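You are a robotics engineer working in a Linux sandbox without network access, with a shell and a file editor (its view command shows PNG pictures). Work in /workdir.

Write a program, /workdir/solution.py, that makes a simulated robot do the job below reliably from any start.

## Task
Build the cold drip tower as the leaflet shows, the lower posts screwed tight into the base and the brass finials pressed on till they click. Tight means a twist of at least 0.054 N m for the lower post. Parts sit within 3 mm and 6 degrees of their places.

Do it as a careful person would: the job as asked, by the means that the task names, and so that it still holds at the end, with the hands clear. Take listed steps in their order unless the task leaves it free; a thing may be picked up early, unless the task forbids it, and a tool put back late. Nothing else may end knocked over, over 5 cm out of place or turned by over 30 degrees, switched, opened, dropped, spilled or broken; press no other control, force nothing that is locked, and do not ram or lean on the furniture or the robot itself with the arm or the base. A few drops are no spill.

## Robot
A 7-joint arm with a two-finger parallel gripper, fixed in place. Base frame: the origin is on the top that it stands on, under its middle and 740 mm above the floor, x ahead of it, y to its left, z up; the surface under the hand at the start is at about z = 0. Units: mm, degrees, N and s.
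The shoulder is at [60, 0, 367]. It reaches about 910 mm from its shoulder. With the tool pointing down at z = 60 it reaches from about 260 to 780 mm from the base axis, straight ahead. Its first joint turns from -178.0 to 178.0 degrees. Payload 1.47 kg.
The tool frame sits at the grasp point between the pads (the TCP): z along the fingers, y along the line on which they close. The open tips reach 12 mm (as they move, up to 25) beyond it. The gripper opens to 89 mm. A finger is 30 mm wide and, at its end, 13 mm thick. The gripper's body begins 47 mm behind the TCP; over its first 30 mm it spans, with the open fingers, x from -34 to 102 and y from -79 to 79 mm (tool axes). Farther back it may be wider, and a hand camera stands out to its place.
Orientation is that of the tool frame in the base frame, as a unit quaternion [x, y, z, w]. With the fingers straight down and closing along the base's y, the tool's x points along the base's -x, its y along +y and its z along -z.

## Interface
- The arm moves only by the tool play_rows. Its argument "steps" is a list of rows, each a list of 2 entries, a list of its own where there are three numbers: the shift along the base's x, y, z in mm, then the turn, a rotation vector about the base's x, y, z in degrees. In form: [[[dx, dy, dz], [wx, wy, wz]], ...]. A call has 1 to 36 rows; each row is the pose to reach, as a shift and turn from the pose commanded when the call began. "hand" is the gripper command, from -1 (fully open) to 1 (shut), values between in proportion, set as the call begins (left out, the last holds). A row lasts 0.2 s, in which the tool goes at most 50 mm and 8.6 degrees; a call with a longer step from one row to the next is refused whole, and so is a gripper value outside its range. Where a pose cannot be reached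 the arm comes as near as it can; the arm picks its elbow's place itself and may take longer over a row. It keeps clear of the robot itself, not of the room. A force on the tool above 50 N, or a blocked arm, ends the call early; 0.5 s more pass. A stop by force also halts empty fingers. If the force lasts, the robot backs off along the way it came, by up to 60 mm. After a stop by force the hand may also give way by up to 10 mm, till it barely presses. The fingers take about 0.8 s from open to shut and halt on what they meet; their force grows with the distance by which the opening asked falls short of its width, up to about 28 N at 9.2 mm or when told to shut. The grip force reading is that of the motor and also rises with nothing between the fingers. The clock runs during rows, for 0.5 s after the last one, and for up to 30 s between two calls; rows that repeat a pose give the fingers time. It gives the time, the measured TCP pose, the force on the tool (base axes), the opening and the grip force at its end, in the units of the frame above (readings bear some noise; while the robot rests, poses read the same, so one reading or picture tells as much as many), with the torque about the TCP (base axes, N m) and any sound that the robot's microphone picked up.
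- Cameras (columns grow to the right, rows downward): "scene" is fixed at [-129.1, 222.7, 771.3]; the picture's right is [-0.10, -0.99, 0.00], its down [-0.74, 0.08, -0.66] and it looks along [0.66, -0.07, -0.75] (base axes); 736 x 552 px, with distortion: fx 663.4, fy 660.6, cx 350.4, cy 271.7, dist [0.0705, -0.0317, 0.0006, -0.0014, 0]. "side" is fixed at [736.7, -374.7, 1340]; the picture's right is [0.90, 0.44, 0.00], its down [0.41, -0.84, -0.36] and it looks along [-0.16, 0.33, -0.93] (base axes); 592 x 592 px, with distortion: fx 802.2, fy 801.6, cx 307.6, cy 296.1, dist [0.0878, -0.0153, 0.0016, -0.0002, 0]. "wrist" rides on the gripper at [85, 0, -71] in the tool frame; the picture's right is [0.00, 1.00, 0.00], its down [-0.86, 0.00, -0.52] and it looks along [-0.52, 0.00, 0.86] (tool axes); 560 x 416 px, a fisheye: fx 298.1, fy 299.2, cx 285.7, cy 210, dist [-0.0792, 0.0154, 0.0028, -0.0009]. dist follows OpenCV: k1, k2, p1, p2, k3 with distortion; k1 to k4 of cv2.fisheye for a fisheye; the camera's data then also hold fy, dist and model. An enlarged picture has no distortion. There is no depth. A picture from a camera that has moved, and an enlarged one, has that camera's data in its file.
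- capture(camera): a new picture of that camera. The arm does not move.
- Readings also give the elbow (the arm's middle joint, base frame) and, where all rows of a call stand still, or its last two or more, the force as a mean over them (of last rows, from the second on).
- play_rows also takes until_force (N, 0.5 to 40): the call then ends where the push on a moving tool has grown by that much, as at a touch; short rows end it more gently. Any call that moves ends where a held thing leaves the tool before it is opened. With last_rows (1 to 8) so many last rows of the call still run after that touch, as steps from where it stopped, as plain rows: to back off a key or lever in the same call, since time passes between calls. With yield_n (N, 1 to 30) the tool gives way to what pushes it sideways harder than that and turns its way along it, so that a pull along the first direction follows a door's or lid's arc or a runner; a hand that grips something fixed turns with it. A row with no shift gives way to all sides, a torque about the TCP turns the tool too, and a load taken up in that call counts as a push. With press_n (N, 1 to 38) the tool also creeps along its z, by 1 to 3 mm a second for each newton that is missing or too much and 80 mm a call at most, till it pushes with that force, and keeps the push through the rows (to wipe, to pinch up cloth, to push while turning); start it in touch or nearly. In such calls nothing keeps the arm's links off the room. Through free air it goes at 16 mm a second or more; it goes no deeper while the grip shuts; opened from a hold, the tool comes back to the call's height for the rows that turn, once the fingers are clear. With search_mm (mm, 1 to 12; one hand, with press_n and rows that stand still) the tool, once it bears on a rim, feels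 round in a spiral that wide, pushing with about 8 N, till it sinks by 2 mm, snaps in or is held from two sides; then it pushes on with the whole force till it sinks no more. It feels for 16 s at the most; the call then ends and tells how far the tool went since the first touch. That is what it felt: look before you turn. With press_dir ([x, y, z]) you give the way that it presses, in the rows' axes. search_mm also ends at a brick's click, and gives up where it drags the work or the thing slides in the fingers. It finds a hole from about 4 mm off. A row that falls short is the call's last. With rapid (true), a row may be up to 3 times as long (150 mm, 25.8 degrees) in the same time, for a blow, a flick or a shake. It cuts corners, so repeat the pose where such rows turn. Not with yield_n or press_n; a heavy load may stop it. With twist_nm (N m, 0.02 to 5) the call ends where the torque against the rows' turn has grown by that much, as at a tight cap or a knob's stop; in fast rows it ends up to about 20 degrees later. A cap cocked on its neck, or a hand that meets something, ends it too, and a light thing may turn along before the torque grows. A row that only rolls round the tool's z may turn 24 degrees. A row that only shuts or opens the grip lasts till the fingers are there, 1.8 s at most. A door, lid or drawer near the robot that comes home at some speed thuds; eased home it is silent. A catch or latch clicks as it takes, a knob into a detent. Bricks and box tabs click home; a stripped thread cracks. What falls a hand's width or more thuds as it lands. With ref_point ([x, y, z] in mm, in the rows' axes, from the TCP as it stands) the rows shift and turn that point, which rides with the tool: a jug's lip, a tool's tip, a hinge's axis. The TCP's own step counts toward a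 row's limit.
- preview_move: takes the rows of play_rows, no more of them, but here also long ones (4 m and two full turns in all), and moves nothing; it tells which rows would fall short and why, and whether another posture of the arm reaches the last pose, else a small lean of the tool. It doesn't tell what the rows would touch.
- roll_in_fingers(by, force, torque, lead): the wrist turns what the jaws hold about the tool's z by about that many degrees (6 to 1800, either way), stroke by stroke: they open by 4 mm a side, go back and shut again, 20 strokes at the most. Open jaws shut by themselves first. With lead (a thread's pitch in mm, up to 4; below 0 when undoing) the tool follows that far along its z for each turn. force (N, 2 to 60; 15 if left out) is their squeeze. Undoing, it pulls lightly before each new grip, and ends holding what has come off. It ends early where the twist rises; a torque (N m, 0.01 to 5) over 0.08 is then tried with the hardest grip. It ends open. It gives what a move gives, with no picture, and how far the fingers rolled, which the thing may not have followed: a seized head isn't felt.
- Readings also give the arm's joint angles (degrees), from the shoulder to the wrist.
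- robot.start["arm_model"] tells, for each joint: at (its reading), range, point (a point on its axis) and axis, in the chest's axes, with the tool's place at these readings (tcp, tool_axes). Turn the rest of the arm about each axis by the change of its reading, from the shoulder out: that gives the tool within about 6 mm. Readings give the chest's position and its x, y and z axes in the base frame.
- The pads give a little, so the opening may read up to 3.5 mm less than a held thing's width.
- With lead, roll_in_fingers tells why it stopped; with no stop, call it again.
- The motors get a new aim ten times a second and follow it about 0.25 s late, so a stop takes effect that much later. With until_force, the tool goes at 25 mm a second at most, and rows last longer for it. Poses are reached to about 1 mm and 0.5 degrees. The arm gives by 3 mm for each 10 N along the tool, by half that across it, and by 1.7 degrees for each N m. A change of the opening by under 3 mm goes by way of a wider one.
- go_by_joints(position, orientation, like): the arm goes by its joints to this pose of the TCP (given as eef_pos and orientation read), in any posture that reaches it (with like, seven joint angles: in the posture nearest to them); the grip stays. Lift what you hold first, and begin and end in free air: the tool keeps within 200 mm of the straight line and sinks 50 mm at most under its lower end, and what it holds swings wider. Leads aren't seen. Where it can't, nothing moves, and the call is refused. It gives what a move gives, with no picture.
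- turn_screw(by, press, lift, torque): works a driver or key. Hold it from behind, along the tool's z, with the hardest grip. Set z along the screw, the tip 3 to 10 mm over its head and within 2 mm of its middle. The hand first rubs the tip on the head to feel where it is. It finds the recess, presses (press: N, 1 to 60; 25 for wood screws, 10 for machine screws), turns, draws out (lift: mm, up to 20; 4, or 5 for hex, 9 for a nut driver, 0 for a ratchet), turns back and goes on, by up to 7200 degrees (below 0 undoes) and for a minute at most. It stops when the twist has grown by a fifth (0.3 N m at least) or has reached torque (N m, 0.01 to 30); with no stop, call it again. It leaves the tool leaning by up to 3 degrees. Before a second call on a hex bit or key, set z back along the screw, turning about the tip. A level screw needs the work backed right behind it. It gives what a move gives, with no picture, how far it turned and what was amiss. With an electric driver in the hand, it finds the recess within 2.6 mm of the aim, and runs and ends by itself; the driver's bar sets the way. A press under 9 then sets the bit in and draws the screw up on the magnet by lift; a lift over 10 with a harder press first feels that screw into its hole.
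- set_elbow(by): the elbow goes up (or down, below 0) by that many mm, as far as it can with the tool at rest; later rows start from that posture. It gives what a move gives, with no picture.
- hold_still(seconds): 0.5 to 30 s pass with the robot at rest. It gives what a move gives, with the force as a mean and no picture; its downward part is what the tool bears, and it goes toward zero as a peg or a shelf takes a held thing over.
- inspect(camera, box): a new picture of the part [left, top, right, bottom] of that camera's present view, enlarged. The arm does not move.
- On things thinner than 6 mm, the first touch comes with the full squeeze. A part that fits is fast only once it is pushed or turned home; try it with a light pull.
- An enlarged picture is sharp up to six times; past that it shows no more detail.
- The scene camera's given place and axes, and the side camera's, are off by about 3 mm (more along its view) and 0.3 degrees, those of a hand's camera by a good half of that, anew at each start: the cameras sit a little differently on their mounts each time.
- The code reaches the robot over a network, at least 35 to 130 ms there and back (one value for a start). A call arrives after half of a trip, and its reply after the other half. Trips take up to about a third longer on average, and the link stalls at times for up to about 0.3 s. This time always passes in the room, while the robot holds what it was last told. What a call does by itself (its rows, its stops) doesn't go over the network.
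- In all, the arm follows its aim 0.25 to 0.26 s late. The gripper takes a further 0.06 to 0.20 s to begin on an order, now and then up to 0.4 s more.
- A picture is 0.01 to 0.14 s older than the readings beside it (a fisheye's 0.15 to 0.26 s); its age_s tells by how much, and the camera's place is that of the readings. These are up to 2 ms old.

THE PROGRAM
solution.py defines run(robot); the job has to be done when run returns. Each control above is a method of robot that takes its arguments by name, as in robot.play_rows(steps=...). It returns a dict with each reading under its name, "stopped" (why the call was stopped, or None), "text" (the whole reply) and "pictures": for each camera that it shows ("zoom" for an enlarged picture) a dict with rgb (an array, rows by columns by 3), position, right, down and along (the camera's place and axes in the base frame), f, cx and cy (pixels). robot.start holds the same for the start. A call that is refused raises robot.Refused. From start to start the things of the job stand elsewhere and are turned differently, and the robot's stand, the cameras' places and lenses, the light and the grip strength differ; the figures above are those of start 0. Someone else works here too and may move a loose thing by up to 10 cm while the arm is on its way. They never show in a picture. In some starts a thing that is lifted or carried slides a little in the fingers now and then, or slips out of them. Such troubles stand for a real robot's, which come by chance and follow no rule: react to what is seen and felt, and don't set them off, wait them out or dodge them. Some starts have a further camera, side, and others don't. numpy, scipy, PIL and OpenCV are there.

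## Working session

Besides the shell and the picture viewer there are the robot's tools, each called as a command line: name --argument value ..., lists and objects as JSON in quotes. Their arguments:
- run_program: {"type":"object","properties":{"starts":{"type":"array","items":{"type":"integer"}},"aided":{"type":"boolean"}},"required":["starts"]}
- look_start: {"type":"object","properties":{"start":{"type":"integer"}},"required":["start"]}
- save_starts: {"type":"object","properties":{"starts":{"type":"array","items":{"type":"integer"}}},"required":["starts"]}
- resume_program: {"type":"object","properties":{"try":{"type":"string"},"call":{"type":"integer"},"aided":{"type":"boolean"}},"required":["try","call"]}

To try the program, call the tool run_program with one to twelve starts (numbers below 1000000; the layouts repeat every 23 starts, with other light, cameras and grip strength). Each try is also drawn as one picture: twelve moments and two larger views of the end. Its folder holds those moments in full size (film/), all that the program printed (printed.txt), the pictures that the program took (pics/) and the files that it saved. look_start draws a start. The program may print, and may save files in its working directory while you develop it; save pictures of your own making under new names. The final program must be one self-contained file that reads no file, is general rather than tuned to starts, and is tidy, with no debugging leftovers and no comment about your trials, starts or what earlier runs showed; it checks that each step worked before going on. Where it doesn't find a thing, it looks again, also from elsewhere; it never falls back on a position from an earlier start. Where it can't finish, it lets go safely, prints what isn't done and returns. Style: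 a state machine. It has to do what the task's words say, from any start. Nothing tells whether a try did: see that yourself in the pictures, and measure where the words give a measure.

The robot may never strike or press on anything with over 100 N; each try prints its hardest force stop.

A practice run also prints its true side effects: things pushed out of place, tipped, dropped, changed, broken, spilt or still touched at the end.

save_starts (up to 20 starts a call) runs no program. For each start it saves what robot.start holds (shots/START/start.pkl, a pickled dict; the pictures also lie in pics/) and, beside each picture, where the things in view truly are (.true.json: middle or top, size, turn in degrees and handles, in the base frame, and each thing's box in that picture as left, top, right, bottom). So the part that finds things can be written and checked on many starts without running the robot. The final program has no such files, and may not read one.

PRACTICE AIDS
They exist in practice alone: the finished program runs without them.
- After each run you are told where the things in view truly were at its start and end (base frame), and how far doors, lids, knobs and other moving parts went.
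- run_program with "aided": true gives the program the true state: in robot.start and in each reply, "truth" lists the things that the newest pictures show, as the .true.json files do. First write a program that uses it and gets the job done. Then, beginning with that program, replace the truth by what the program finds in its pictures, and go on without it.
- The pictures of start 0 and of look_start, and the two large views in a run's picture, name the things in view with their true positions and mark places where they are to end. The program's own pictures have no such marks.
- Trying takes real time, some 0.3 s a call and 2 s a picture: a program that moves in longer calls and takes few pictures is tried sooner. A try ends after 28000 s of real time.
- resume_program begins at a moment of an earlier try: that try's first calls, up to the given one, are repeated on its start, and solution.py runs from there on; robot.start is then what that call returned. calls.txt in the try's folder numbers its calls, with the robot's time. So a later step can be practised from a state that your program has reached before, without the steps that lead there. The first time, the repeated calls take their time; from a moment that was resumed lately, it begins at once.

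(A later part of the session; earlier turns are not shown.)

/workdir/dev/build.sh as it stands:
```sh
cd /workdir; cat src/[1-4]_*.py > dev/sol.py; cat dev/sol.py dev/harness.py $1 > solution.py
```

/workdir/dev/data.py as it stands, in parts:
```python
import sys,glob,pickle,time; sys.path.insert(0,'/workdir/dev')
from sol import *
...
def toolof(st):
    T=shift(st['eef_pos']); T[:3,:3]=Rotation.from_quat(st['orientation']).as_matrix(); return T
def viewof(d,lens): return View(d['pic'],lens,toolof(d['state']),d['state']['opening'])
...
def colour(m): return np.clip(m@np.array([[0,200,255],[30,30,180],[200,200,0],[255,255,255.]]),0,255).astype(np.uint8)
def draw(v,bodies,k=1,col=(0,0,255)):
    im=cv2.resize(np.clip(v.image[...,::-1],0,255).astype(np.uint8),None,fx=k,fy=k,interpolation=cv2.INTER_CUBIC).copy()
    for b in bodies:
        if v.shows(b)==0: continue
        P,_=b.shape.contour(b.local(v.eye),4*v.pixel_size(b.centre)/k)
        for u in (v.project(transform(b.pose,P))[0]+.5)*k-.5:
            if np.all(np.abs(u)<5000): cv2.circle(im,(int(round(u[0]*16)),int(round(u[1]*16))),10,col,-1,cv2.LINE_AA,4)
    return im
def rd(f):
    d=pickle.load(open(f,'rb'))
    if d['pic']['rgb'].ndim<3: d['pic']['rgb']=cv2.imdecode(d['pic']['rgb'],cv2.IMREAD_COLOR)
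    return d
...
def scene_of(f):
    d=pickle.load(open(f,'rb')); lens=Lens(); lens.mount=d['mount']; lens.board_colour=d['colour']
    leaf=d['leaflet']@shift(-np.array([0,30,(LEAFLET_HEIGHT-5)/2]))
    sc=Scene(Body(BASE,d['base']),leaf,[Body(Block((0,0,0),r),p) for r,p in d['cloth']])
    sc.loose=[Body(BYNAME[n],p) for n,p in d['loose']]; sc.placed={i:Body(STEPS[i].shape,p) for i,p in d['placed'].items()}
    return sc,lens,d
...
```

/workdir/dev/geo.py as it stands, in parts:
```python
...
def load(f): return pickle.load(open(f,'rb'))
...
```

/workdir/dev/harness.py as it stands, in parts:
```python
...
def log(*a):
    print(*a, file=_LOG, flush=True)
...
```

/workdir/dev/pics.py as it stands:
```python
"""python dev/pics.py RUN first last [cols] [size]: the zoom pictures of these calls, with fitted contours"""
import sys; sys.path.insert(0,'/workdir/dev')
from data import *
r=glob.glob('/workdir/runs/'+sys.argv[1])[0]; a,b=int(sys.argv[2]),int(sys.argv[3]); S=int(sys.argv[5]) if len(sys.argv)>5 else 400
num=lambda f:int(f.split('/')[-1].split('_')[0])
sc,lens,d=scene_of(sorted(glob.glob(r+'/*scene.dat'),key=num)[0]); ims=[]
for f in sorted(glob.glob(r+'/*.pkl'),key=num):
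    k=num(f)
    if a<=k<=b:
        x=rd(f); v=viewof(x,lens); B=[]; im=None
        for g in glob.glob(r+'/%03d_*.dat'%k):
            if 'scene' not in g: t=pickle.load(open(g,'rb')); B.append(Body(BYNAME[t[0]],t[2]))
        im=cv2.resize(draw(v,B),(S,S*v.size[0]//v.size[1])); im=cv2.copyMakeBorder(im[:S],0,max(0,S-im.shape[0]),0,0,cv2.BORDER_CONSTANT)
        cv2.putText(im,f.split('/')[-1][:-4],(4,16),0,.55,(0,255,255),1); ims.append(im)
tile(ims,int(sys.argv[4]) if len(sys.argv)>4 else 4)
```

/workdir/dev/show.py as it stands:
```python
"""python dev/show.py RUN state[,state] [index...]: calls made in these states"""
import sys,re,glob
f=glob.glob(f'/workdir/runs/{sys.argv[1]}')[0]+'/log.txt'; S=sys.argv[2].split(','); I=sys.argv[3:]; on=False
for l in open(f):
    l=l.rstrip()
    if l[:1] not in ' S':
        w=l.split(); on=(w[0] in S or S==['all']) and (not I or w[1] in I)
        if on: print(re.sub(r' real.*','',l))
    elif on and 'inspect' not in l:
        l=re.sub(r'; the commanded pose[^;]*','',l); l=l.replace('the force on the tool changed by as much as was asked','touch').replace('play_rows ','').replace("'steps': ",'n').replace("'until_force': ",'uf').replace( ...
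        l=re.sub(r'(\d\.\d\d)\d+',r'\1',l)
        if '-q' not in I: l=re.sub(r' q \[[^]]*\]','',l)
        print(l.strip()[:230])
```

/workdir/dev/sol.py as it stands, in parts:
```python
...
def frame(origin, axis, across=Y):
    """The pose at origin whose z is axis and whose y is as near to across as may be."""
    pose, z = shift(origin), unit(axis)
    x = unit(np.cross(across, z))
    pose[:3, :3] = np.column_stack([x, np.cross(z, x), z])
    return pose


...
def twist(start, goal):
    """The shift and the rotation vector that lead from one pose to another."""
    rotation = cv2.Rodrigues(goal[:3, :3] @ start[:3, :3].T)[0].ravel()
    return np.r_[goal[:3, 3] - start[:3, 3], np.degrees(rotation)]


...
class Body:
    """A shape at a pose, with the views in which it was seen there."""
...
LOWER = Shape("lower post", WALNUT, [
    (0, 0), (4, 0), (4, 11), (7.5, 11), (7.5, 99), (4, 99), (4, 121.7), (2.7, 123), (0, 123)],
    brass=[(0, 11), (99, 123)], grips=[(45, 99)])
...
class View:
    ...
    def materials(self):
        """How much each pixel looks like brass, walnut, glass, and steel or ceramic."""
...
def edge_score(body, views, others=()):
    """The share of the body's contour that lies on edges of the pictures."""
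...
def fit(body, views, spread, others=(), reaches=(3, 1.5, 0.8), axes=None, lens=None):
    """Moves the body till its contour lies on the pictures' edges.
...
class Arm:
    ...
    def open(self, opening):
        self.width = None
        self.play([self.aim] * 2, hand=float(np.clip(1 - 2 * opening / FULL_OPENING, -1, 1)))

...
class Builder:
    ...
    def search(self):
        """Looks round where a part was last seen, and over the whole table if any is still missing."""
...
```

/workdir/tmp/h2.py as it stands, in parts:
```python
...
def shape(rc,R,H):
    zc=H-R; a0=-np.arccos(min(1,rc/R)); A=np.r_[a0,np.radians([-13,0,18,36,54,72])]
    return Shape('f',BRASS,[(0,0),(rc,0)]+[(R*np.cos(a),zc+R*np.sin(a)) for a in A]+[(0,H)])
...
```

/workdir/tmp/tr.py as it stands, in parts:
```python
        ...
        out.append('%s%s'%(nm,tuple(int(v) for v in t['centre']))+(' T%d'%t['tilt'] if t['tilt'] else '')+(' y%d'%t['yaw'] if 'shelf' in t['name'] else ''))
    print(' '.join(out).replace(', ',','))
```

View /workdir/tmp/m.png

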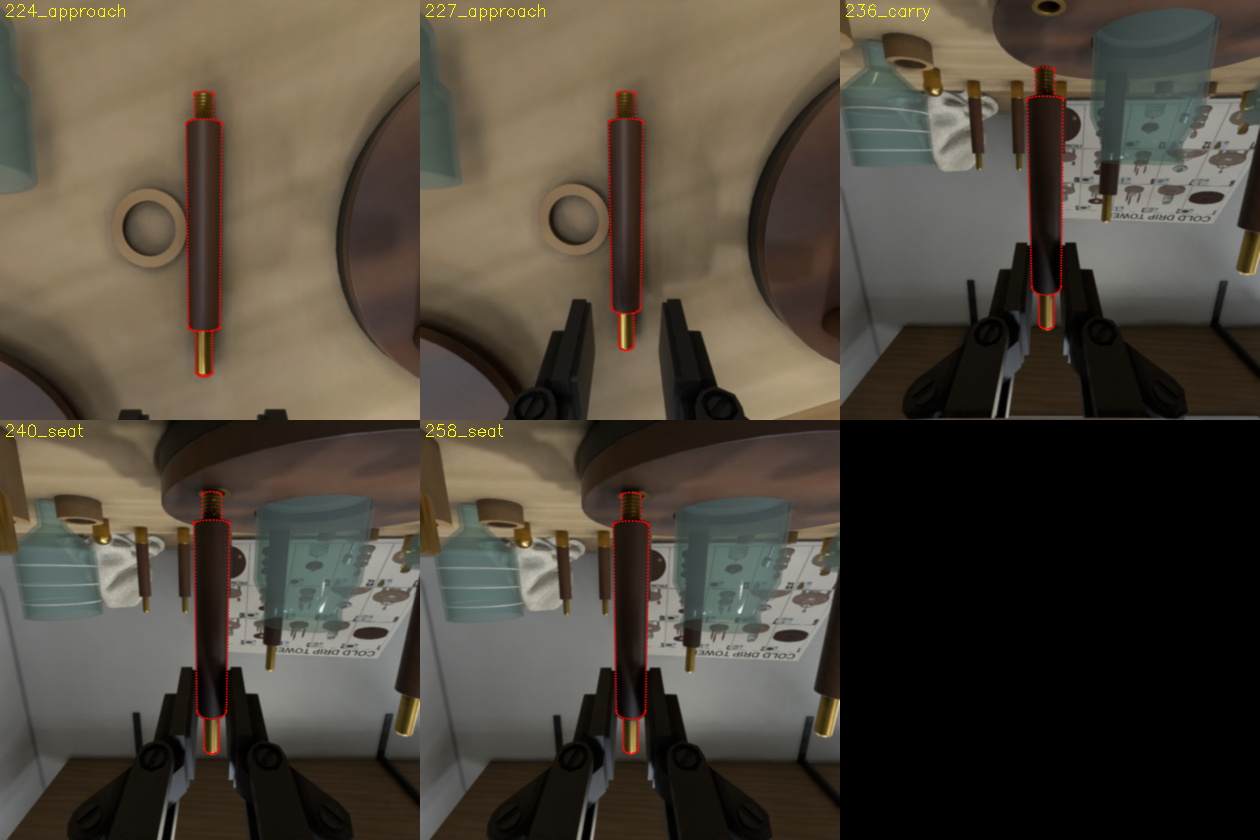

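```bash
cd /workdir && cat > dev/sum.sh <<'E'
# sh dev/sum.sh RUN [shape]: one line for each decision
grep -E "^(Set|SET|make_way|screw|search|give_up|review|Traceback)|@ (plan|FORCED|drops|found)|slid|heard|roll_in" runs/$1/log.txt | python3 -c "
import sys,re
sh=sys.argv[1] if len(sys.argv)>1 else None
for l in sys.stdin:
    l=re.sub(r' real \d+| cpu [\d.]+','',l.strip())
    if '@ found' in l:
        F=re.findall(r\"\('([^']*)', \[([^]]*)\], (\d+)\)\",l); l='found '+'; '.join('%s %s T%s'%(n,c.replace('.0','').replace(' ',''),t) for n,c,t in F if (sh and sh in n) or int(t)>3)+' '+re.search(r'missing \[[^]]*\]',l).group(0)
    elif 'roll_in' in l: l=re.sub(r\"roll_in_fingers \{'by': (-?\d+)[^}]*\}\",r'roll\1',re.sub(r' q \[[^]]*\]','',l))
    elif 'heard' in l: l=' '.join(l.split()[:1])+' '+re.search(r'heard[^;]*',l).group(0)
    print(l[:230])
" $2
E
sh dev/sum.sh 028_start26 | head -60; echo; sh dev/sum.sh 028_start30 lower
```

```text
@ drops {1: 46, 2: 335, 3: 241, 11: 140, 12: 362, 16: 166}
found finial 402,-98,8 T87 missing []
@ plan carafe [402.  -9.  46.] T0 lean 0 hold [-0.  0. 41.] cost 0.4
@ plan lower post [505. 194.  76.] T0 lean 0 hold [ 0.  0. 95.] cost 0.2
@ FORCED DROP lower post [504. 194. 134.]
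SETBACK lift the part left the fingers
search 1 lower post
found finial 402,-98,8 T87; lower post 563,179,23 T96 missing []
@ plan lower post [455. 194.  75.] T0 lean 0 hold [ 0.  0. 95.] cost 0.2
screw 1 lower post
99 183 roll1500 [539.0, 79.9, 119.4] o 0.1 F [-0.3, -0.2, 0.3] fingers rolled: 0.0 ; strokes: 0 ; stopped: the jaws are shut, and hold nothing
100 185 roll1500 [539.0, 79.9, 119.4] o 0.1 F [-0.1, -0.4, 0.0] fingers rolled: 0.0 ; strokes: 0 ; stopped: the jaws are shut, and hold nothing
101 187 roll1500 [539.0, 79.9, 119.4] o 0.1 F [-0.2, 0.4, -0.2] fingers rolled: 0.0 ; strokes: 0 ; stopped: the jaws are shut, and hold nothing
SETBACK screw the post does not come tight
search 1 lower post
found finial 402,-98,8 T87; lower post 563,179,24 T96; lower post 482,170,17 T91 missing []
@ plan lower post [405. 194.  75.] T0 lean 0 hold [ 0.  0. 95.] cost 0.6
screw 1 lower post
139 336 roll1500 [538.9, 78.8, 114.3] o 22.6 F [0.2, -1.2, -0.5] fingers rolled: 1040.0 ; strokes: 7
140 356 roll1500 [539.4, 78.8, 114.0] o 22.6 F [0.0, 1.4, -0.2] fingers rolled: 22.0 ; strokes: 2 ; stopped: the twist at the wrist rose to the torque asked for
141 368 roll90 [539.4, 78.9, 113.9] o 22.6 F [0.0, 0.2, 0.8] fingers rolled: 2.0 ; strokes: 2 ; stopped: the twist at the wrist rose to the torque asked for
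make_way 2 lower post
@ plan upper post [574. 193.  62.] T0 lean 0 hold [ 0. -0. 77.] cost 0.4
search 2 lower post
found finial 402,-98,9 T84; lower post 563,179,24 T96; lower post 482,170,17 T91 missing []
@ plan lower post [563. 179.  24.] T96 lean 75 hold [-37.  -0.  34.] cost 7.5
SETBACK approach the lower post is not where it was seen
search 2 lower post
found finial 402,-98,9 T84; lower post 483,170,19 T90; lower post 564,180,23 T96 missing []
@ plan lower post [483. 170.  19.] T90 lean -45 hold [33. -0. 64.] cost 7.6
@ FORCED DROP lower post [466.   2. 117.]
SETBACK carry the part left the fingers
search 2 lower post
found finial 401,-98,9 T80; lower post 564,180,22 T96; lower post 447,33,58 T114 missing []
@ plan lower post [447.  33.  58.] T114 lean 75 hold [-70.   0.  37.] cost 4.9
screw 2 lower post
270 651 roll1500 [490.0, -7.4, 119.9] o 0.0 F [0.1, -0.1, 0.5] fingers rolled: 0.0 ; strokes: 0 ; stopped: the jaws are shut, and hold nothing
271 653 roll1500 [490.0, -7.4, 119.9] o 0.0 F [0.0, 0.2, -0.8] fingers rolled: 0.0 ; strokes: 0 ; stopped: the jaws are shut, and hold nothing
272 655 roll1500 [490.0, -7.4, 119.9] o 0.0 F [-0.3, -0.6, 0.5] fingers rolled: 0.0 ; strokes: 0 ; stopped: the jaws are shut, and hold nothing
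SETBACK screw the post does not come tight
search 2 lower post
found finial 402,-99,8 T85; lower post 564,180,23 T96; lower post 451,29,57 T113 missing []
@ plan lower post [451.  29.  57.] T113 lean 75 hold [-58.  -0.  26.] cost 5.0
screw 2 lower post
323 825 roll1500 [489.5, -8.2, 116.3] o 22.8 F [-0.6, 1.1, 0.3] fingers rolled: 1065.0 ; strokes: 8 ; stopped: the twist at the wrist rose to the torque asked for
324 836 roll90 [489.5, -8.9, 116.2] o 22.8 F [0.4, 0.5, -1.2] fingers rolled: 2.0 ; strokes: 2 ; stopped: the twist at the wrist rose to the torque asked for
@ plan lower post [564. 180.  23.] T96 lean 75 hold [-37.   0.  30.] cost 7.0
@ FORCED DROP lower post [587. 119. 200.]
343 heard: thud
SETBACK carry the part left the fingers
search 3 lower post
found finial 402,-98,8 T87; lower post 573,128,19 T90 missing []
@ plan lower post [573. 128.  19.] T90 lean 90 hold [-84.  -0.  22.] cost 6.1
screw 3 lower post
394 1036 roll1500 [589.9, -8.0, 116.8] o 23.0 F [0.0, -0.6, -0.1] fingers rolled: 1066.0 ; strokes: 8 ; stopped: the twist at the wrist rose to the torque asked for
395 1047 roll90 [589.9, -8.2, 116.6] o 23.0 F [-0.2, -0.7, 0.1] fingers rolled: 2.0 ; strokes: 2 ; stopped: the twist at the wrist rose to the torque asked for
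@ plan wide shelf [249.  11.  29.] T1 lean 0 hold [-0. 45. 23.] cost 0.8
@ plan grounds glass [390.  84.  45.] T0 lean 0 hold [-0.  0. 62.] cost 0.4
@ plan filter [251. 236.  33.] T0 lean 0 hold [-0.  0. 62.] cost 4.0
@ plan spreader [299. 144.  23.] T0 lean 0 hold [ 0.  0. 36.] cost 1.9

@ drops {1: 48, 2: 39, 8: 31, 15: 53}
found lower post 422,-150,74 T0; lower post 458,-185,74 T0; lower post 493,-220,75 T0 missing []
@ plan carafe [ 267. -284.   45.] T0 lean 0 hold [-0.  0. 41.] cost 0.5
@ plan lower post [ 493. -220.   75.] T0 lean 0 hold [ 0.  0. 95.] cost 0.2
@ FORCED DROP lower post [ 493. -220.  133.]
SETBACK lift the part left the fingers
search 1 lower post
found lower post 422,-150,74 T0; lower post 458,-185,74 T0; lower post 515,-263,24 T83 missing []
@ plan lower post [ 458. -185.   74.] T0 lean 0 hold [ 0.  0. 95.] cost 0.2
screw 1 lower post
91 235 roll1500 [437.3, -325.8, 116.0] o 22.9 F [-0.2, 0.8, 0.8] fingers rolled: 1042.0 ; strokes: 8 ; stopped: the twist at the wrist rose to the torque asked for
92 246 roll90 [437.2, -325.7, 115.8] o 22.9 F [0.6, -1.1, 0.0] fingers rolled: 2.0 ; strokes: 2 ; stopped: the twist at the wrist rose to the torque asked for
@ plan lower post [ 422. -150.   74.] T0 lean 0 hold [-0.  0. 95.] cost 0.6
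@ FORCED DROP lower post [ 421. -150.  114.]
SETBACK lift the part slid in the fingers
search 2 lower post
found lower post 515,-263,24 T83; lower post 423,-150,74 T0 missing []
@ plan lower post [ 423. -150.   74.] T0 lean 0 hold [ 0.  0. 95.] cost 0.5
screw 2 lower post
150 419 roll1500 [340.8, -350.9, 116.3] o 23.0 F [0.9, 0.0, 1.0] fingers rolled: 1075.0 ; strokes: 8 ; stopped: the twist at the wrist rose to the torque asked for
151 430 roll90 [340.9, -350.9, 116.1] o 23.0 F [-0.3, 0.2, 0.5] fingers rolled: 2.0 ; strokes: 2 ; stopped: the twist at the wrist rose to the torque asked for
@ plan lower post [ 515. -263.   24.] T83 lean -45 hold [60.  0. 82.] cost 3.6
SETBACK seat the lower post does not go into its seat
search 3 lower post
found grounds glass 387,-187,39 T80; lower post 508,-252,27 T80 missing []
@ plan lower post [ 508. -252.   27.] T80 lean -45 hold [51. -0. 73.] cost 3.1
screw 3 lower post
351 801 roll1500 [411.7, -422.2, 117.9] o 22.6 F [0.1, 0.5, 0.8] fingers rolled: 1080.0 ; strokes: 7
352 870 roll1500 [411.1, -421.5, 117.7] o 22.6 F [0.2, 0.2, 0.7] fingers rolled: 1080.0 ; strokes: 7
353 938 roll1500 [410.6, -422.2, 117.8] o 22.6 F [-0.1, -0.7, 1.2] fingers rolled: 1080.0 ; strokes: 7
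SETBACK screw the post does not come tight
search 3 lower post
found grounds glass 387,-187,38 T79 missing ['lower post']
SETBACK choose no lower post has been found
search 3 lower post
found grounds glass 387,-187,38 T80 missing ['lower post']
SETBACK choose no lower post has been found
search 3 lower post
found grounds glass 387,-187,38 T80 missing ['lower post']
SETBACK choose no lower post has been found
search 3 lower post
found grounds glass 387,-187,38 T80 missing ['lower post', 'wide shelf']
SETBACK choose no lower post has been found
search 3 lower post
found grounds glass 387,-187,38 T80 missing ['lower post']
SETBACK choose no lower post has been found
search 3 lower post
found grounds glass 387,-187,38 T80 missing ['lower post']
give_up 3 lower post
```

```bash
cd /workdir && awk '$1>=80 && $1<=101 || /@ (find_held|still)/ && NR>100 && NR<135' runs/028_start26/log.txt | grep -v inspect | sed -E 's/ q \[[^]]*\]//; s/; the commanded.*//' | cut -c1-170; echo; awk '$1>=250 && $1<=270' runs/028_start26/log.txt | grep -v inspect | sed -E 's/ q \[[^]]*\]//; s/; the commanded.*//' | cut -c1-170; grep -n "find_held" runs/028_start26/log.txt | head -12; export OMP_NUM_THREADS=1; python dev/pics.py 028_start26 80 98 4 320; cp tmp/m.png tmp/m1.png;  python dev/pics.py 028_start26 246 270 4 320; python -c "
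import cv2,numpy as np
a,b=cv2.imread('tmp/m1.png'),cv2.imread('tmp/m.png'); w=max(a.shape[1],b.shape[1]); cv2.imwrite('tmp/m.png',np.vstack([np.pad(x,((0,0),(0,w-x.shape[1]),(0,0))) for x in (a,b)]))"
```

```text
   81 152 play_rows {'steps': 7, 'until_force': 5} [455.4, 193.6, 108.6] o 27.5 F [-0.3, 1.0, 0.2] 
   82 154 play_rows {'steps': 4, 'hand': 1} [454.0, 193.6, 108.6] o 15.0 F [0.5, -0.6, -0.6] 
   83 156 play_rows {'steps': 8} [454.3, 194.1, 148.6] o 15.0 F [-0.7, -0.3, 0.0] 
   84 158 play_rows {'steps': 5} [454.6, 193.8, 200.2] o 15.0 F [0.0, 0.0, -0.6] 
   85 161 play_rows {'steps': 9} [539.4, 79.7, 148.7] o 15.0 F [0.1, 0.2, 0.1] 
   @ find_held lower post 0.73 [-5.3 -1.2  8.5 -0.2 -2.3 -0.1] 0.4s
   88 164 play_rows {'steps': 2} [539.2, 78.9, 157.3] o 15.0 F [1.0, 0.7, -0.1] 
   @ find_held lower post 0.82 [ 0.3  0.3  0.4 -0.  -0.2 -0. ] 0.5s
   91 168 play_rows {'steps': 4} [539.1, 78.6, 140.0] o 15.0 F [-0.3, -0.3, -0.9] 
   92 170 play_rows {'steps': 6, 'until_force': 4} [538.9, 78.4, 126.4] o 15.0 F [-0.7, -0.1, 3.2] 
   93 171 play_rows {'steps': 2, 'hand': 0.46006749156355464} [539.0, 78.8, 125.3] o 24.1 F [0.2, -0.2, -0.5] 
   94 173 play_rows {'steps': 5} [537.9, 78.5, 155.5] o 24.1 F [-0.3, 0.0, 0.5] 
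   95 174 play_rows {'steps': 5} [534.2, 78.1, 225.5] o 24.1 F [-0.4, 0.0, -0.6] 
   96 176 go_by_joints {} [539.3, 79.9, 179.3] o 24.1 F [-0.1, 0.1, -1.1] 
   97 177 play_rows {'steps': 2, 'hand': 0.3700787401574803} [539.3, 79.7, 179.2] o 28.0 F [-0.1, -0.1, -0.1] 
   98 180 play_rows {'steps': 13, 'until_force': 5} [539.1, 80.1, 119.3] o 28.0 F [0.1, 0.4, 0.8] 
   99 183 roll_in_fingers {'by': 1500, 'torque': 0.08, 'force': 15, 'lead': np.float64(1.25)} [539.0, 79.9, 119.4] o 0.1 F [-0.3, -0.2, 0.3] fingers rolled: 0.0 ; strokes
   100 185 roll_in_fingers {'by': 1500, 'torque': 0.08, 'force': 15, 'lead': np.float64(1.25)} [539.0, 79.9, 119.4] o 0.1 F [-0.1, -0.4, 0.0] fingers rolled: 0.0 ; stroke
   101 187 roll_in_fingers {'by': 1500, 'torque': 0.08, 'force': 15, 'lead': np.float64(1.25)} [539.0, 79.9, 119.4] o 0.1 F [-0.2, 0.4, -0.2] fingers rolled: 0.0 ; stroke

   250 612 play_rows {'steps': 4} [456.9, 13.1, 142.2] o 14.7 F [0.5, 0.1, -0.3] 
   251 618 play_rows {'steps': 22} [478.5, -4.6, 142.0] o 14.7 F [0.0, -0.7, -1.1] 
   252 623 play_rows {'steps': 22} [498.1, -22.2, 142.8] o 14.7 F [0.3, 0.0, -0.1] 
   253 624 play_rows {'steps': 2} [498.1, -22.2, 129.8] o 14.7 F [-0.8, 0.0, 0.2] 
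   256 628 play_rows {'steps': 3} [497.7, -22.8, 160.8] o 14.7 F [0.4, -0.1, 0.0] 
   257 630 play_rows {'steps': 7} [491.8, -10.5, 160.4] o 14.7 F [0.3, -0.2, 0.3] 
   260 634 play_rows {'steps': 4} [491.2, -10.0, 142.7] o 14.7 F [-0.3, -0.3, -0.1] 
   261 636 play_rows {'steps': 6, 'until_force': 4} [491.4, -10.0, 128.5] o 14.7 F [0.4, 0.3, -1.2] 
   262 637 play_rows {'steps': 2, 'hand': 0.4668166479190101} [491.2, -10.1, 128.3] o 24.0 F [0.4, -0.8, -0.1] 
   263 638 play_rows {'steps': 5} [509.3, -27.5, 143.9] o 24.0 F [-1.1, 0.5, -0.7] 
   264 640 play_rows {'steps': 5} [551.5, -71.3, 180.7] o 24.0 F [0.3, 0.1, -0.4] 
   265 641 go_by_joints {} [551.4, -72.1, 215.5] o 24.0 F [0.8, -0.4, -0.5] 
   266 643 go_by_joints {} [489.3, -7.1, 215.7] o 24.0 F [0.2, 0.5, 0.1] 
   267 644 go_by_joints {} [489.9, -7.5, 179.9] o 24.0 F [-0.6, -1.2, -0.8] 
   268 646 play_rows {'steps': 2, 'hand': 0.3700787401574803} [489.7, -7.5, 179.8] o 28.0 F [-0.4, 0.8, 0.3] 
   269 649 play_rows {'steps': 13, 'until_force': 5} [490.0, -7.4, 119.9] o 28.0 F [-0.8, 0.6, -0.2] 
   270 651 roll_in_fingers {'by': 1500, 'torque': 0.08, 'force': 15, 'lead': np.float64(1.25)} [490.0, -7.4, 119.9] o 0.0 F [0.1, -0.1, 0.5] fingers rolled: 0.0 ; strokes
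43:   @ find_held carafe 0.67 [-0.2 -1.1 -0.2  0.1 -0.  -0. ] 0.8s
104:   @ find_held lower post 0.73 [-5.3 -1.2  8.5 -0.2 -2.3 -0.1] 0.4s
107:   @ find_held lower post 0.82 [ 0.3  0.3  0.4 -0.  -0.2 -0. ] 0.5s
156:   @ find_held lower post 0.88 [-0.5 -0.8  0.8 -0.4  0.5  0. ] 0.5s
195:   @ find_held upper post 0.73 [ 0.  -1.4  0.   0.2  0.  -0. ] 0.5s
303:   @ find_held lower post 0.63 [-19.9  -1.1  22.1  -0.1  16.3   1.1] 0.7s
307:   @ find_held lower post 0.67 [-0.2 -0.3 -0.1  0.1  0.4  0.1] 0.4s
359:   @ find_held lower post 0.95 [ 0.2 -1.   0.2  0.  -0.   0.1] 0.4s
364:   @ find_held lower post 0.93 [-0.1  0.4 -0.1 -0.  -0.1 -0. ] 0.5s
448:   @ find_held lower post 0.89 [ 0.3 -1.3  0.3 -0.  -0.   0.3] 0.5s
453:   @ find_held lower post 0.90 [-0.1 -0.8 -0.1 -0.  -0.   0.1] 0.6s
497:   @ find_held wide shelf 0.89 [-0.5 -0.6 -0.2 -0.5 -0.3  0.2] 0.5s
```

View /workdir/tmp/m.png

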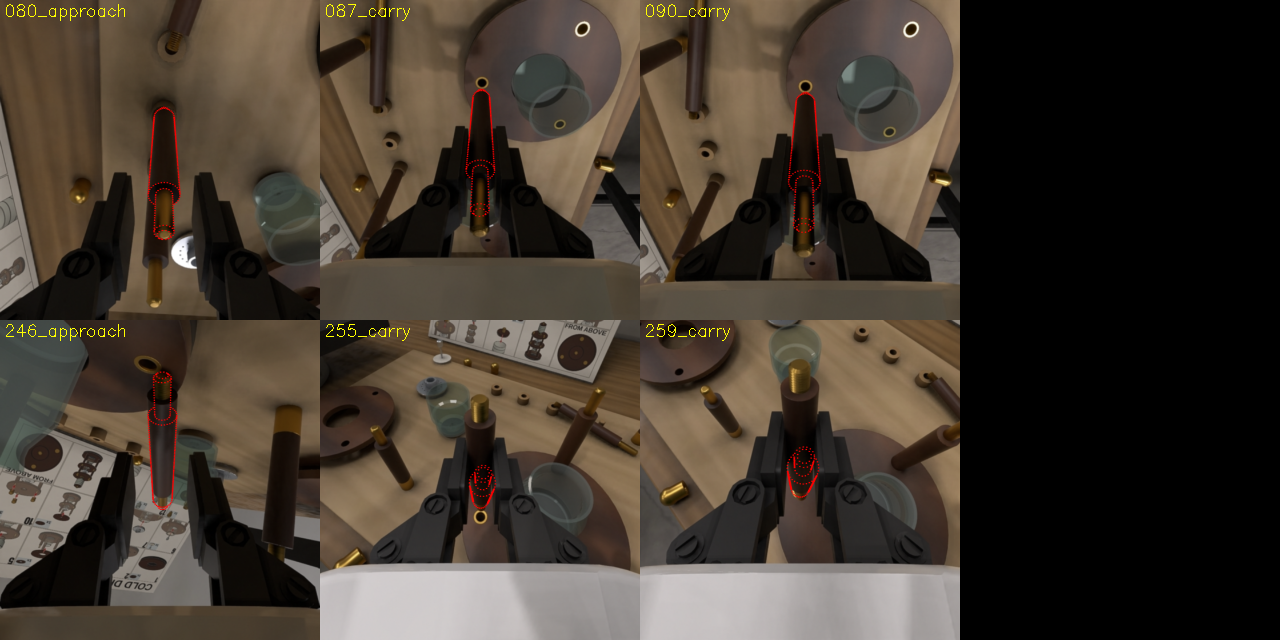

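```bash
cd /workdir && export OMP_NUM_THREADS=1; sh dev/sum.sh 028_start28 lower; sh dev/sum.sh 028_start26 | tail -n +61 | grep -v "^[0-9]* heard: snap" | cut -c1-150; ls runs/028_start28/*.pkl | sed 's/.*\///; s/.pkl//' | tr '\n' ' '
```

```text
@ drops {0: 46, 1: 41, 3: 363, 4: 26, 5: 59, 8: 242, 11: 49, 12: 52, 14: 388, 15: 40, 16: 72}
found lower post 456,193,75 T0; lower post 406,193,75 T0; lower post 506,193,76 T0 missing []
@ plan carafe [382.  24.  46.] T0 lean 0 hold [ 0. -0. 41.] cost 0.4
@ FORCED DROP carafe [380.  26. 103.]
SETBACK lift the part left the fingers
search 0 carafe
found lower post 456,193,75 T0; lower post 406,193,75 T0; lower post 506,193,76 T0 missing []
@ plan carafe [381.  25.  45.] T0 lean 0 hold [ 0.  0. 41.] cost 0.4
@ plan lower post [456. 193.  75.] T0 lean 0 hold [-0. -0. 95.] cost 0.2
@ FORCED DROP lower post [456. 194. 121.]
SETBACK lift the part left the fingers
search 1 lower post
found lower post 406,193,75 T0; lower post 506,193,75 T0; lower post 513,217,21 T94 missing []
@ plan lower post [506. 193.  75.] T0 lean 0 hold [ 0.  0. 95.] cost 0.4
screw 1 lower post
114 281 roll1500 [539.5, 78.9, 114.7] o 23.0 F [0.7, 0.1, -0.9] fingers rolled: 1059.0 ; strokes: 9 ; stopped: the twist at the wrist rose to the torque asked for
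115 294 roll90 [539.3, 78.9, 114.4] o 23.0 F [-0.1, 1.0, 0.4] fingers rolled: 13.0 ; strokes: 2 ; stopped: the twist at the wrist rose to the torque asked for
@ plan lower post [406. 193.  75.] T0 lean 0 hold [ 0.  0. 95.] cost 0.5
screw 2 lower post
137 404 roll1500 [489.6, -8.5, 114.7] o 22.9 F [-0.4, -0.1, 0.7] fingers rolled: 1056.0 ; strokes: 8 ; stopped: the twist at the wrist rose to the torque asked for
138 417 roll90 [489.7, -8.4, 114.6] o 22.9 F [0.6, -0.3, 0.1] fingers rolled: 28.0 ; strokes: 2 ; stopped: the twist at the wrist rose to the torque asked for
@ plan lower post [513. 217.  21.] T94 lean 90 hold [-72.   0.  22.] cost 6.9
SETBACK grasp the fingers met something on their way to the lower post
search 3 lower post
found lower post 513,216,23 T96 missing []
@ plan lower post [513. 216.  23.] T96 lean 90 hold [-72.   0.  18.] cost 6.8
SETBACK grasp the fingers met something on their way to the lower post
search 3 lower post
found lower post 513,217,23 T96 missing []
@ plan lower post [513. 217.  23.] T96 lean 75 hold [-93.  -0.  47.] cost 7.0
@ FORCED DROP lower post [558.  88. 217.]
198 heard: thud
SETBACK carry the part left the fingers
search 3 lower post
found  missing ['lower post']
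SETBACK choose no lower post has been found
search 3 lower post
found  missing ['lower post']
SETBACK choose no lower post has been found
search 3 lower post
found  missing ['lower post']
SETBACK choose no lower post has been found
search 3 lower post
found lower post 656,59,19 T90 missing []
make_way 3 lower post
SETBACK make_way the lower post cannot be gripped
give_up 3 lower post
@ plan upper post [624. 194.  62.] T0 lean 0 hold [ 0.  0. 77.] cost 0.3
@ plan upper post [394. -14.  62.] T0 lean 0 hold [-0. -0. 77.] cost 0.4
@ plan upper post [674. 194.  62.] T0 lean 0 hold [ 0.  0. 77.] cost 0.5
@ plan narrow shelf [829.  12.  30.] T0 lean -45 hold [ 16. -41.  21.] cost 4.7
@ FORCED DROP narrow shelf [789.  20. 161.]
593 heard: thud
SETBACK carry the part left the fingers
search 11 narrow shelf
found finial 402,-98,8 T87; narrow shelf 783,23,28 T11 missing []
@ plan narrow shelf [783.  23.  28.] T11 lean -45 hold [16. 41. 21.] cost 4.9
@ plan finial [364. 264.  10.] T0 lean 0 hold [-0. -0. 30.] cost 2.6
@ FORCED DROP finial [452. 171. 262.]
666 heard: thud
SETBACK carry the part left the fingers
search 12 finial
found finial 401,-98,8 T83; finial 474,175,21 T84 missing []
@ plan finial [306. 251.  10.] T0 lean 0 hold [-9. -0. 30.] cost 3.8
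SETBACK grasp the fingers met something on their way to the finial
search 12 finial
found finial 401,-98,8 T83; finial 474,175,21 T84 missing []
@ plan finial [307. 251.  12.] T0 lean 0 hold [-9.  0. 30.] cost 3.4
@ plan finial [401. -98.   8.] T83 lean 0 hold [ 9.  0. 34.] cost 5.9
make_way 14 finial
@ plan finial [474. 175.  21.] T84 lean 75 hold [ 2.  0. 24.] cost 6.5
search 14 finial
found finial 409,-60,21 T87 missing []
@ plan finial [409. -60.  21.] T87 lean -90 hold [21.  0. 22.] cost 7.0
@ plan valve [679. -66.  35.] T0 lean 0 hold [-0.  0. 56.] cost 2.4
@ plan water glass [900. 144.  53.] T0 lean 45 hold [-51.   0.  69.] cost 5.0
@ FORCED DROP water glass [900. 144. 235.]
841 heard: thud
SETBACK carry the part left the fingers
search 16 water glass
found  missing []
@ plan water glass [898. 148.  54.] T0 lean 45 hold [-51.   0.  69.] cost 4.7
@ plan lid [777. 151.  26.] T0 lean 15 hold [-7.  0. 43.] cost 2.4
review None False
001_find_board 004_survey 007_survey 010_survey 013_survey 016_survey 019_survey 022_survey 025_survey 028_survey 032_approach 035_approach 046_search 049_search 052_search 056_approach 059_approach 066_carry 073_verify 077_approach 080_approach 091_search 094_search 097_search 101_approach 104_approach 111_carry 119_verify 123_approach 126_approach 134_carry 142_verify 147_approach 150_approach 157_search 160_search 163_search 167_approach 170_approach 178_search 181_search 184_search 188_approach 191_approach 204_search 207_search 210_search 213_search 216_search 219_search 222_search 225_search 228_search 231_search 234_search 237_search 241_search 244_search 247_search 250_search 253_search 256_search 259_search 262_search 265_search 268_search 271_search 274_search 277_search 280_search 283_search 286_search 289_search 292_search 295_search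 298_search 302_search 305_search 308_search 311_search 314_search 317_search 320_search 323_search 
```

```bash
cd /workdir && export OMP_NUM_THREADS=1; python dev/pics.py 028_start28 204 237 4 330; cp tmp/m.png tmp/m1.png; ls runs/028_start30/*search.pkl | sed 's/.*\///; s/_search.pkl//' | tr '\n' ' '; python dev/pics.py 028_start30 330 368 4 330; python -c "
import cv2,numpy as np
a,b=cv2.imread('tmp/m1.png'),cv2.imread('tmp/m.png'); w=max(a.shape[1],b.shape[1]); cv2.imwrite('tmp/m.png',np.vstack([np.pad(x,((0,0),(0,w-x.shape[1]),(0,0))) for x in (a,b)]))"
```

```text
068 071 074 126 129 132 258 261 264 359 362 365 368 371 375 378 381 384 387 390 393 396 399 402 405 408 411 414 417 421 425 428 431 434 437 440 443 446 449 452 455 458 461 464 467 470 473 476 479 482 485 488 491 494 497 500 503 506 509 
```

View /workdir/tmp/m.png

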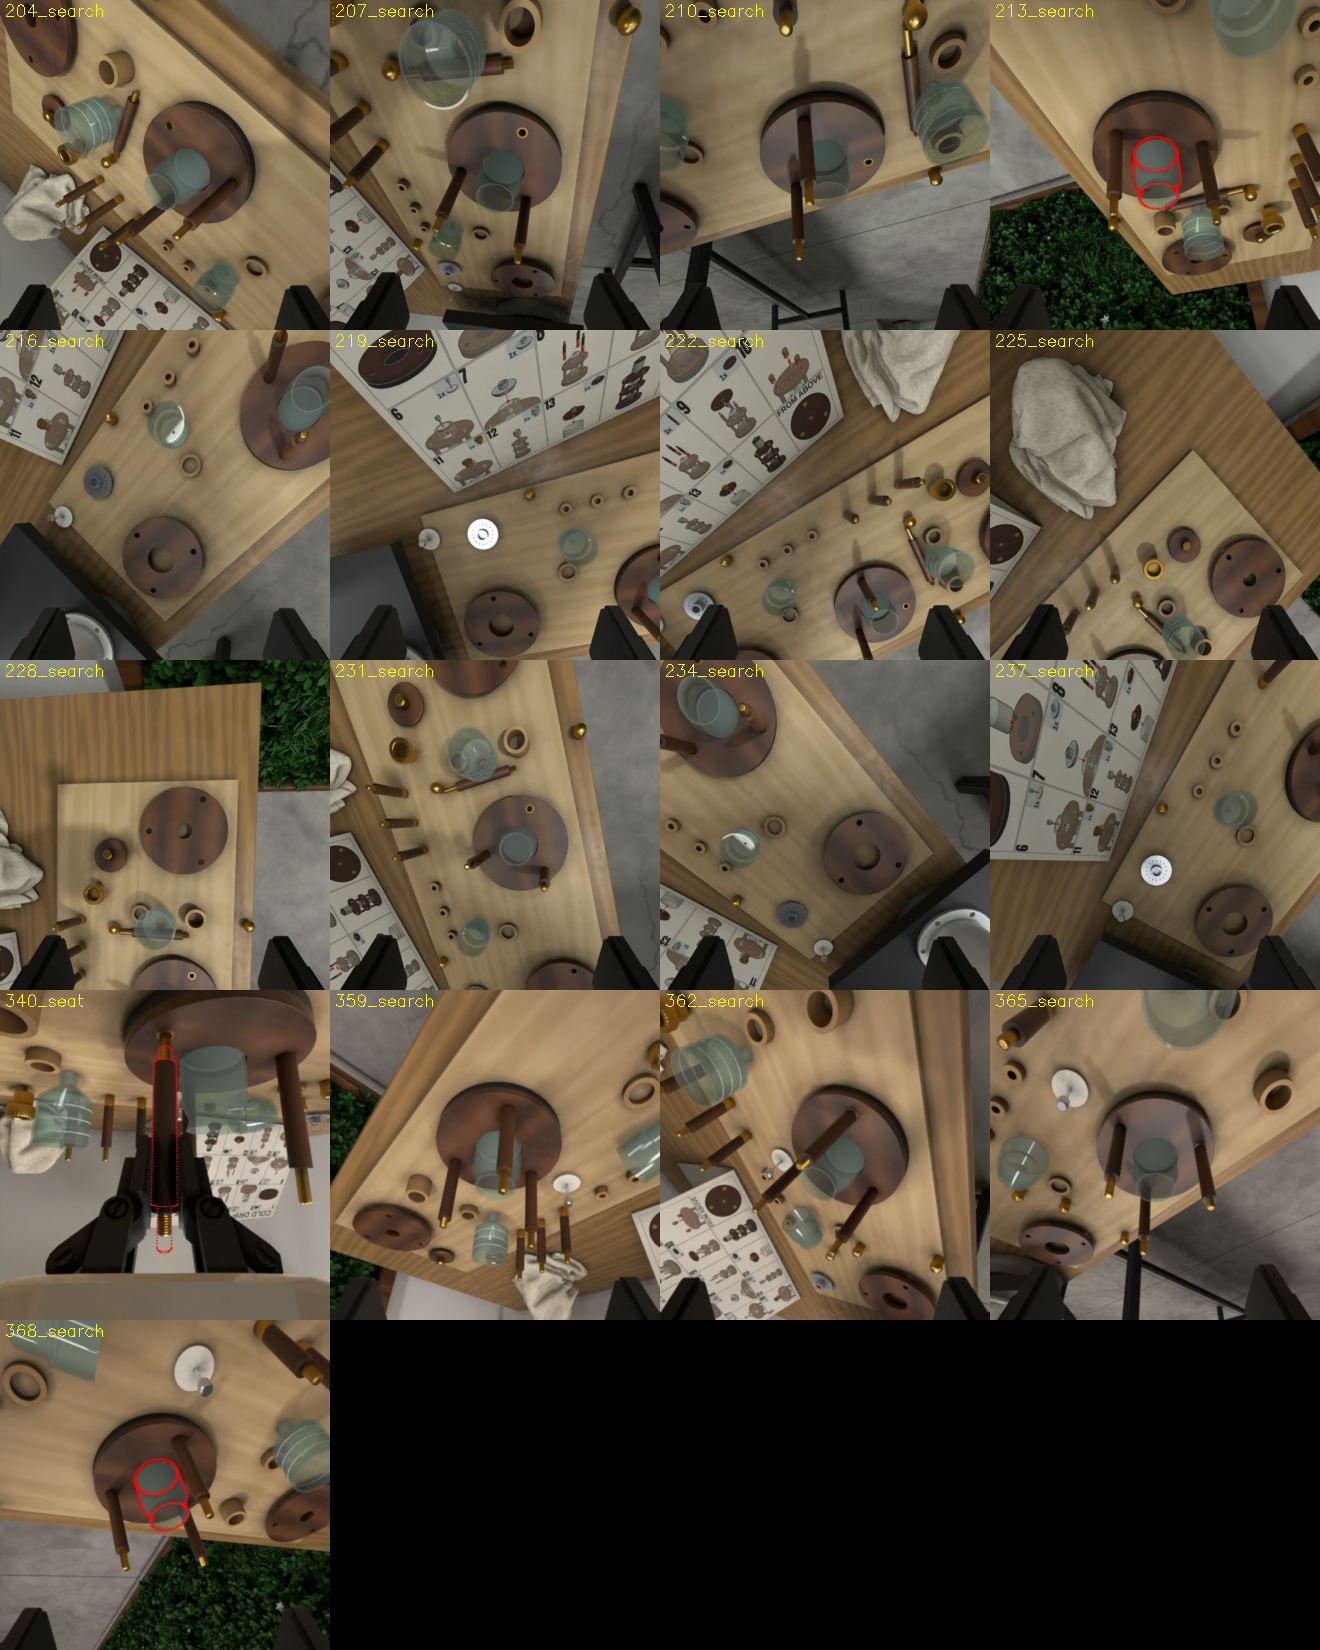

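```bash
cd /workdir && export OMP_NUM_THREADS=1; sh dev/build.sh; cat >> dev/data.py <<'E'
num=lambda f:int(f.split('/')[-1].split('_')[0])
def scene_at(r,n):
    return scene_of([f for f in sorted(glob.glob(r+'/*scene.dat'),key=num) if num(f)<=n][-1])
def view_at(r,n,lens):
    d=rd(glob.glob(r+'/%03d_*.pkl'%n)[0]); return viewof(d,lens),d
E
cat > tmp/a.py <<'E'
import sys; sys.path.insert(0,'/workdir/dev')
from data import *
r='runs/028_start26'; n=87
sc,lens,_=scene_at(r,n); v,d=view_at(r,n,lens); name,expected,after,_=pickle.load(open(r+'/%03d_held.dat'%n,'rb')); tool=toolof(d['state']); others=[sc.base,*sc.placed.values()]
print([t for t in d['truth'] if t['name']==name], Body(LOWER,expected).centre)
body=Body(LOWER,expected); sight = frame(body.centre, body.centre - v.eye, tool[:3, 1])
fit(body, [v], [0.7, 0.7, 1.5, 0.2, 0.3, 0.2], others, (2, 1.2, 0.8), sight); print(edge_score(body,[v],others),twist(expected,body.pose))
m=v.materials()
ims=[draw(v,[Body(LOWER,expected)],2),draw(v,[body],2),cv2.resize(colour(m),None,fx=2,fy=2)]
h,w=ims[0].shape[:2]; cv2.imwrite('tmp/m.png',np.hstack([i[h//5:h*4//5,w//3:2*w//3] for i in ims]))
E
python tmp/a.py; python dev/show.py 028_start28 grasp 3 | cut -c1-120; grep -B3 "^grasp 3" runs/028_start28/log.txt | grep still
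```

```text
[{'name': 'lower post', 'centre': [405.0, 193.0, 76.0], 'size': [15.0, 15.0, 123.0], 'yaw': 0.0, 'tilt': 0, 'foot_top_z': [14.0, 137.0]}, {'name': 'lower post', 'centre': [540.0, 80.0, 116.0], 'size': [15.0, 15.0, 123.0], 'yaw': -6.0, 'tilt': 0, 'foot_top_z': [54.0, 177.0]}] [540.36  79.63 114.94]
0.5594588011543521 [-1.62  1.65 -1.18  0.84 -0.06  0.  ]
grasp 3 lower post
151 440 {n7,uf5} [526.7,222.8,66.2] o 28.2 F [0.2,0.1,0.2] row 4: touch
SETBACK grasp the fingers met something on their way to the lower post
grasp 3 lower post
171 475 {n7,uf5} [524.4,221.2,47.8] o 27.4 F [0.0,-0.1,0.1] row 7: touch
SETBACK grasp the fingers met something on their way to the lower post
grasp 3 lower post
192 512 {n6,uf5} [549.6,238.2,38.5] o 28.1 F [0.4,0.0,1.1]
193 513 {n4,hand: 1} [549.3,241.5,39.8] o 15.0 F [-0.4,3.8,1.2]
   @ still_there lower post True 0.82 [-0.   0.  -0.2  0.  -0.  -0. ] [513.1 216.6  22.6]
   @ still_there lower post True 0.80 [ 0.   0.1 -0.  -0.   0.1 -0. ] [513.1 216.6  22.6]
   @ still_there lower post True 0.83 [-0. -0. -0.  0. -0.  0.] [513.2 216.6  22.6]
```

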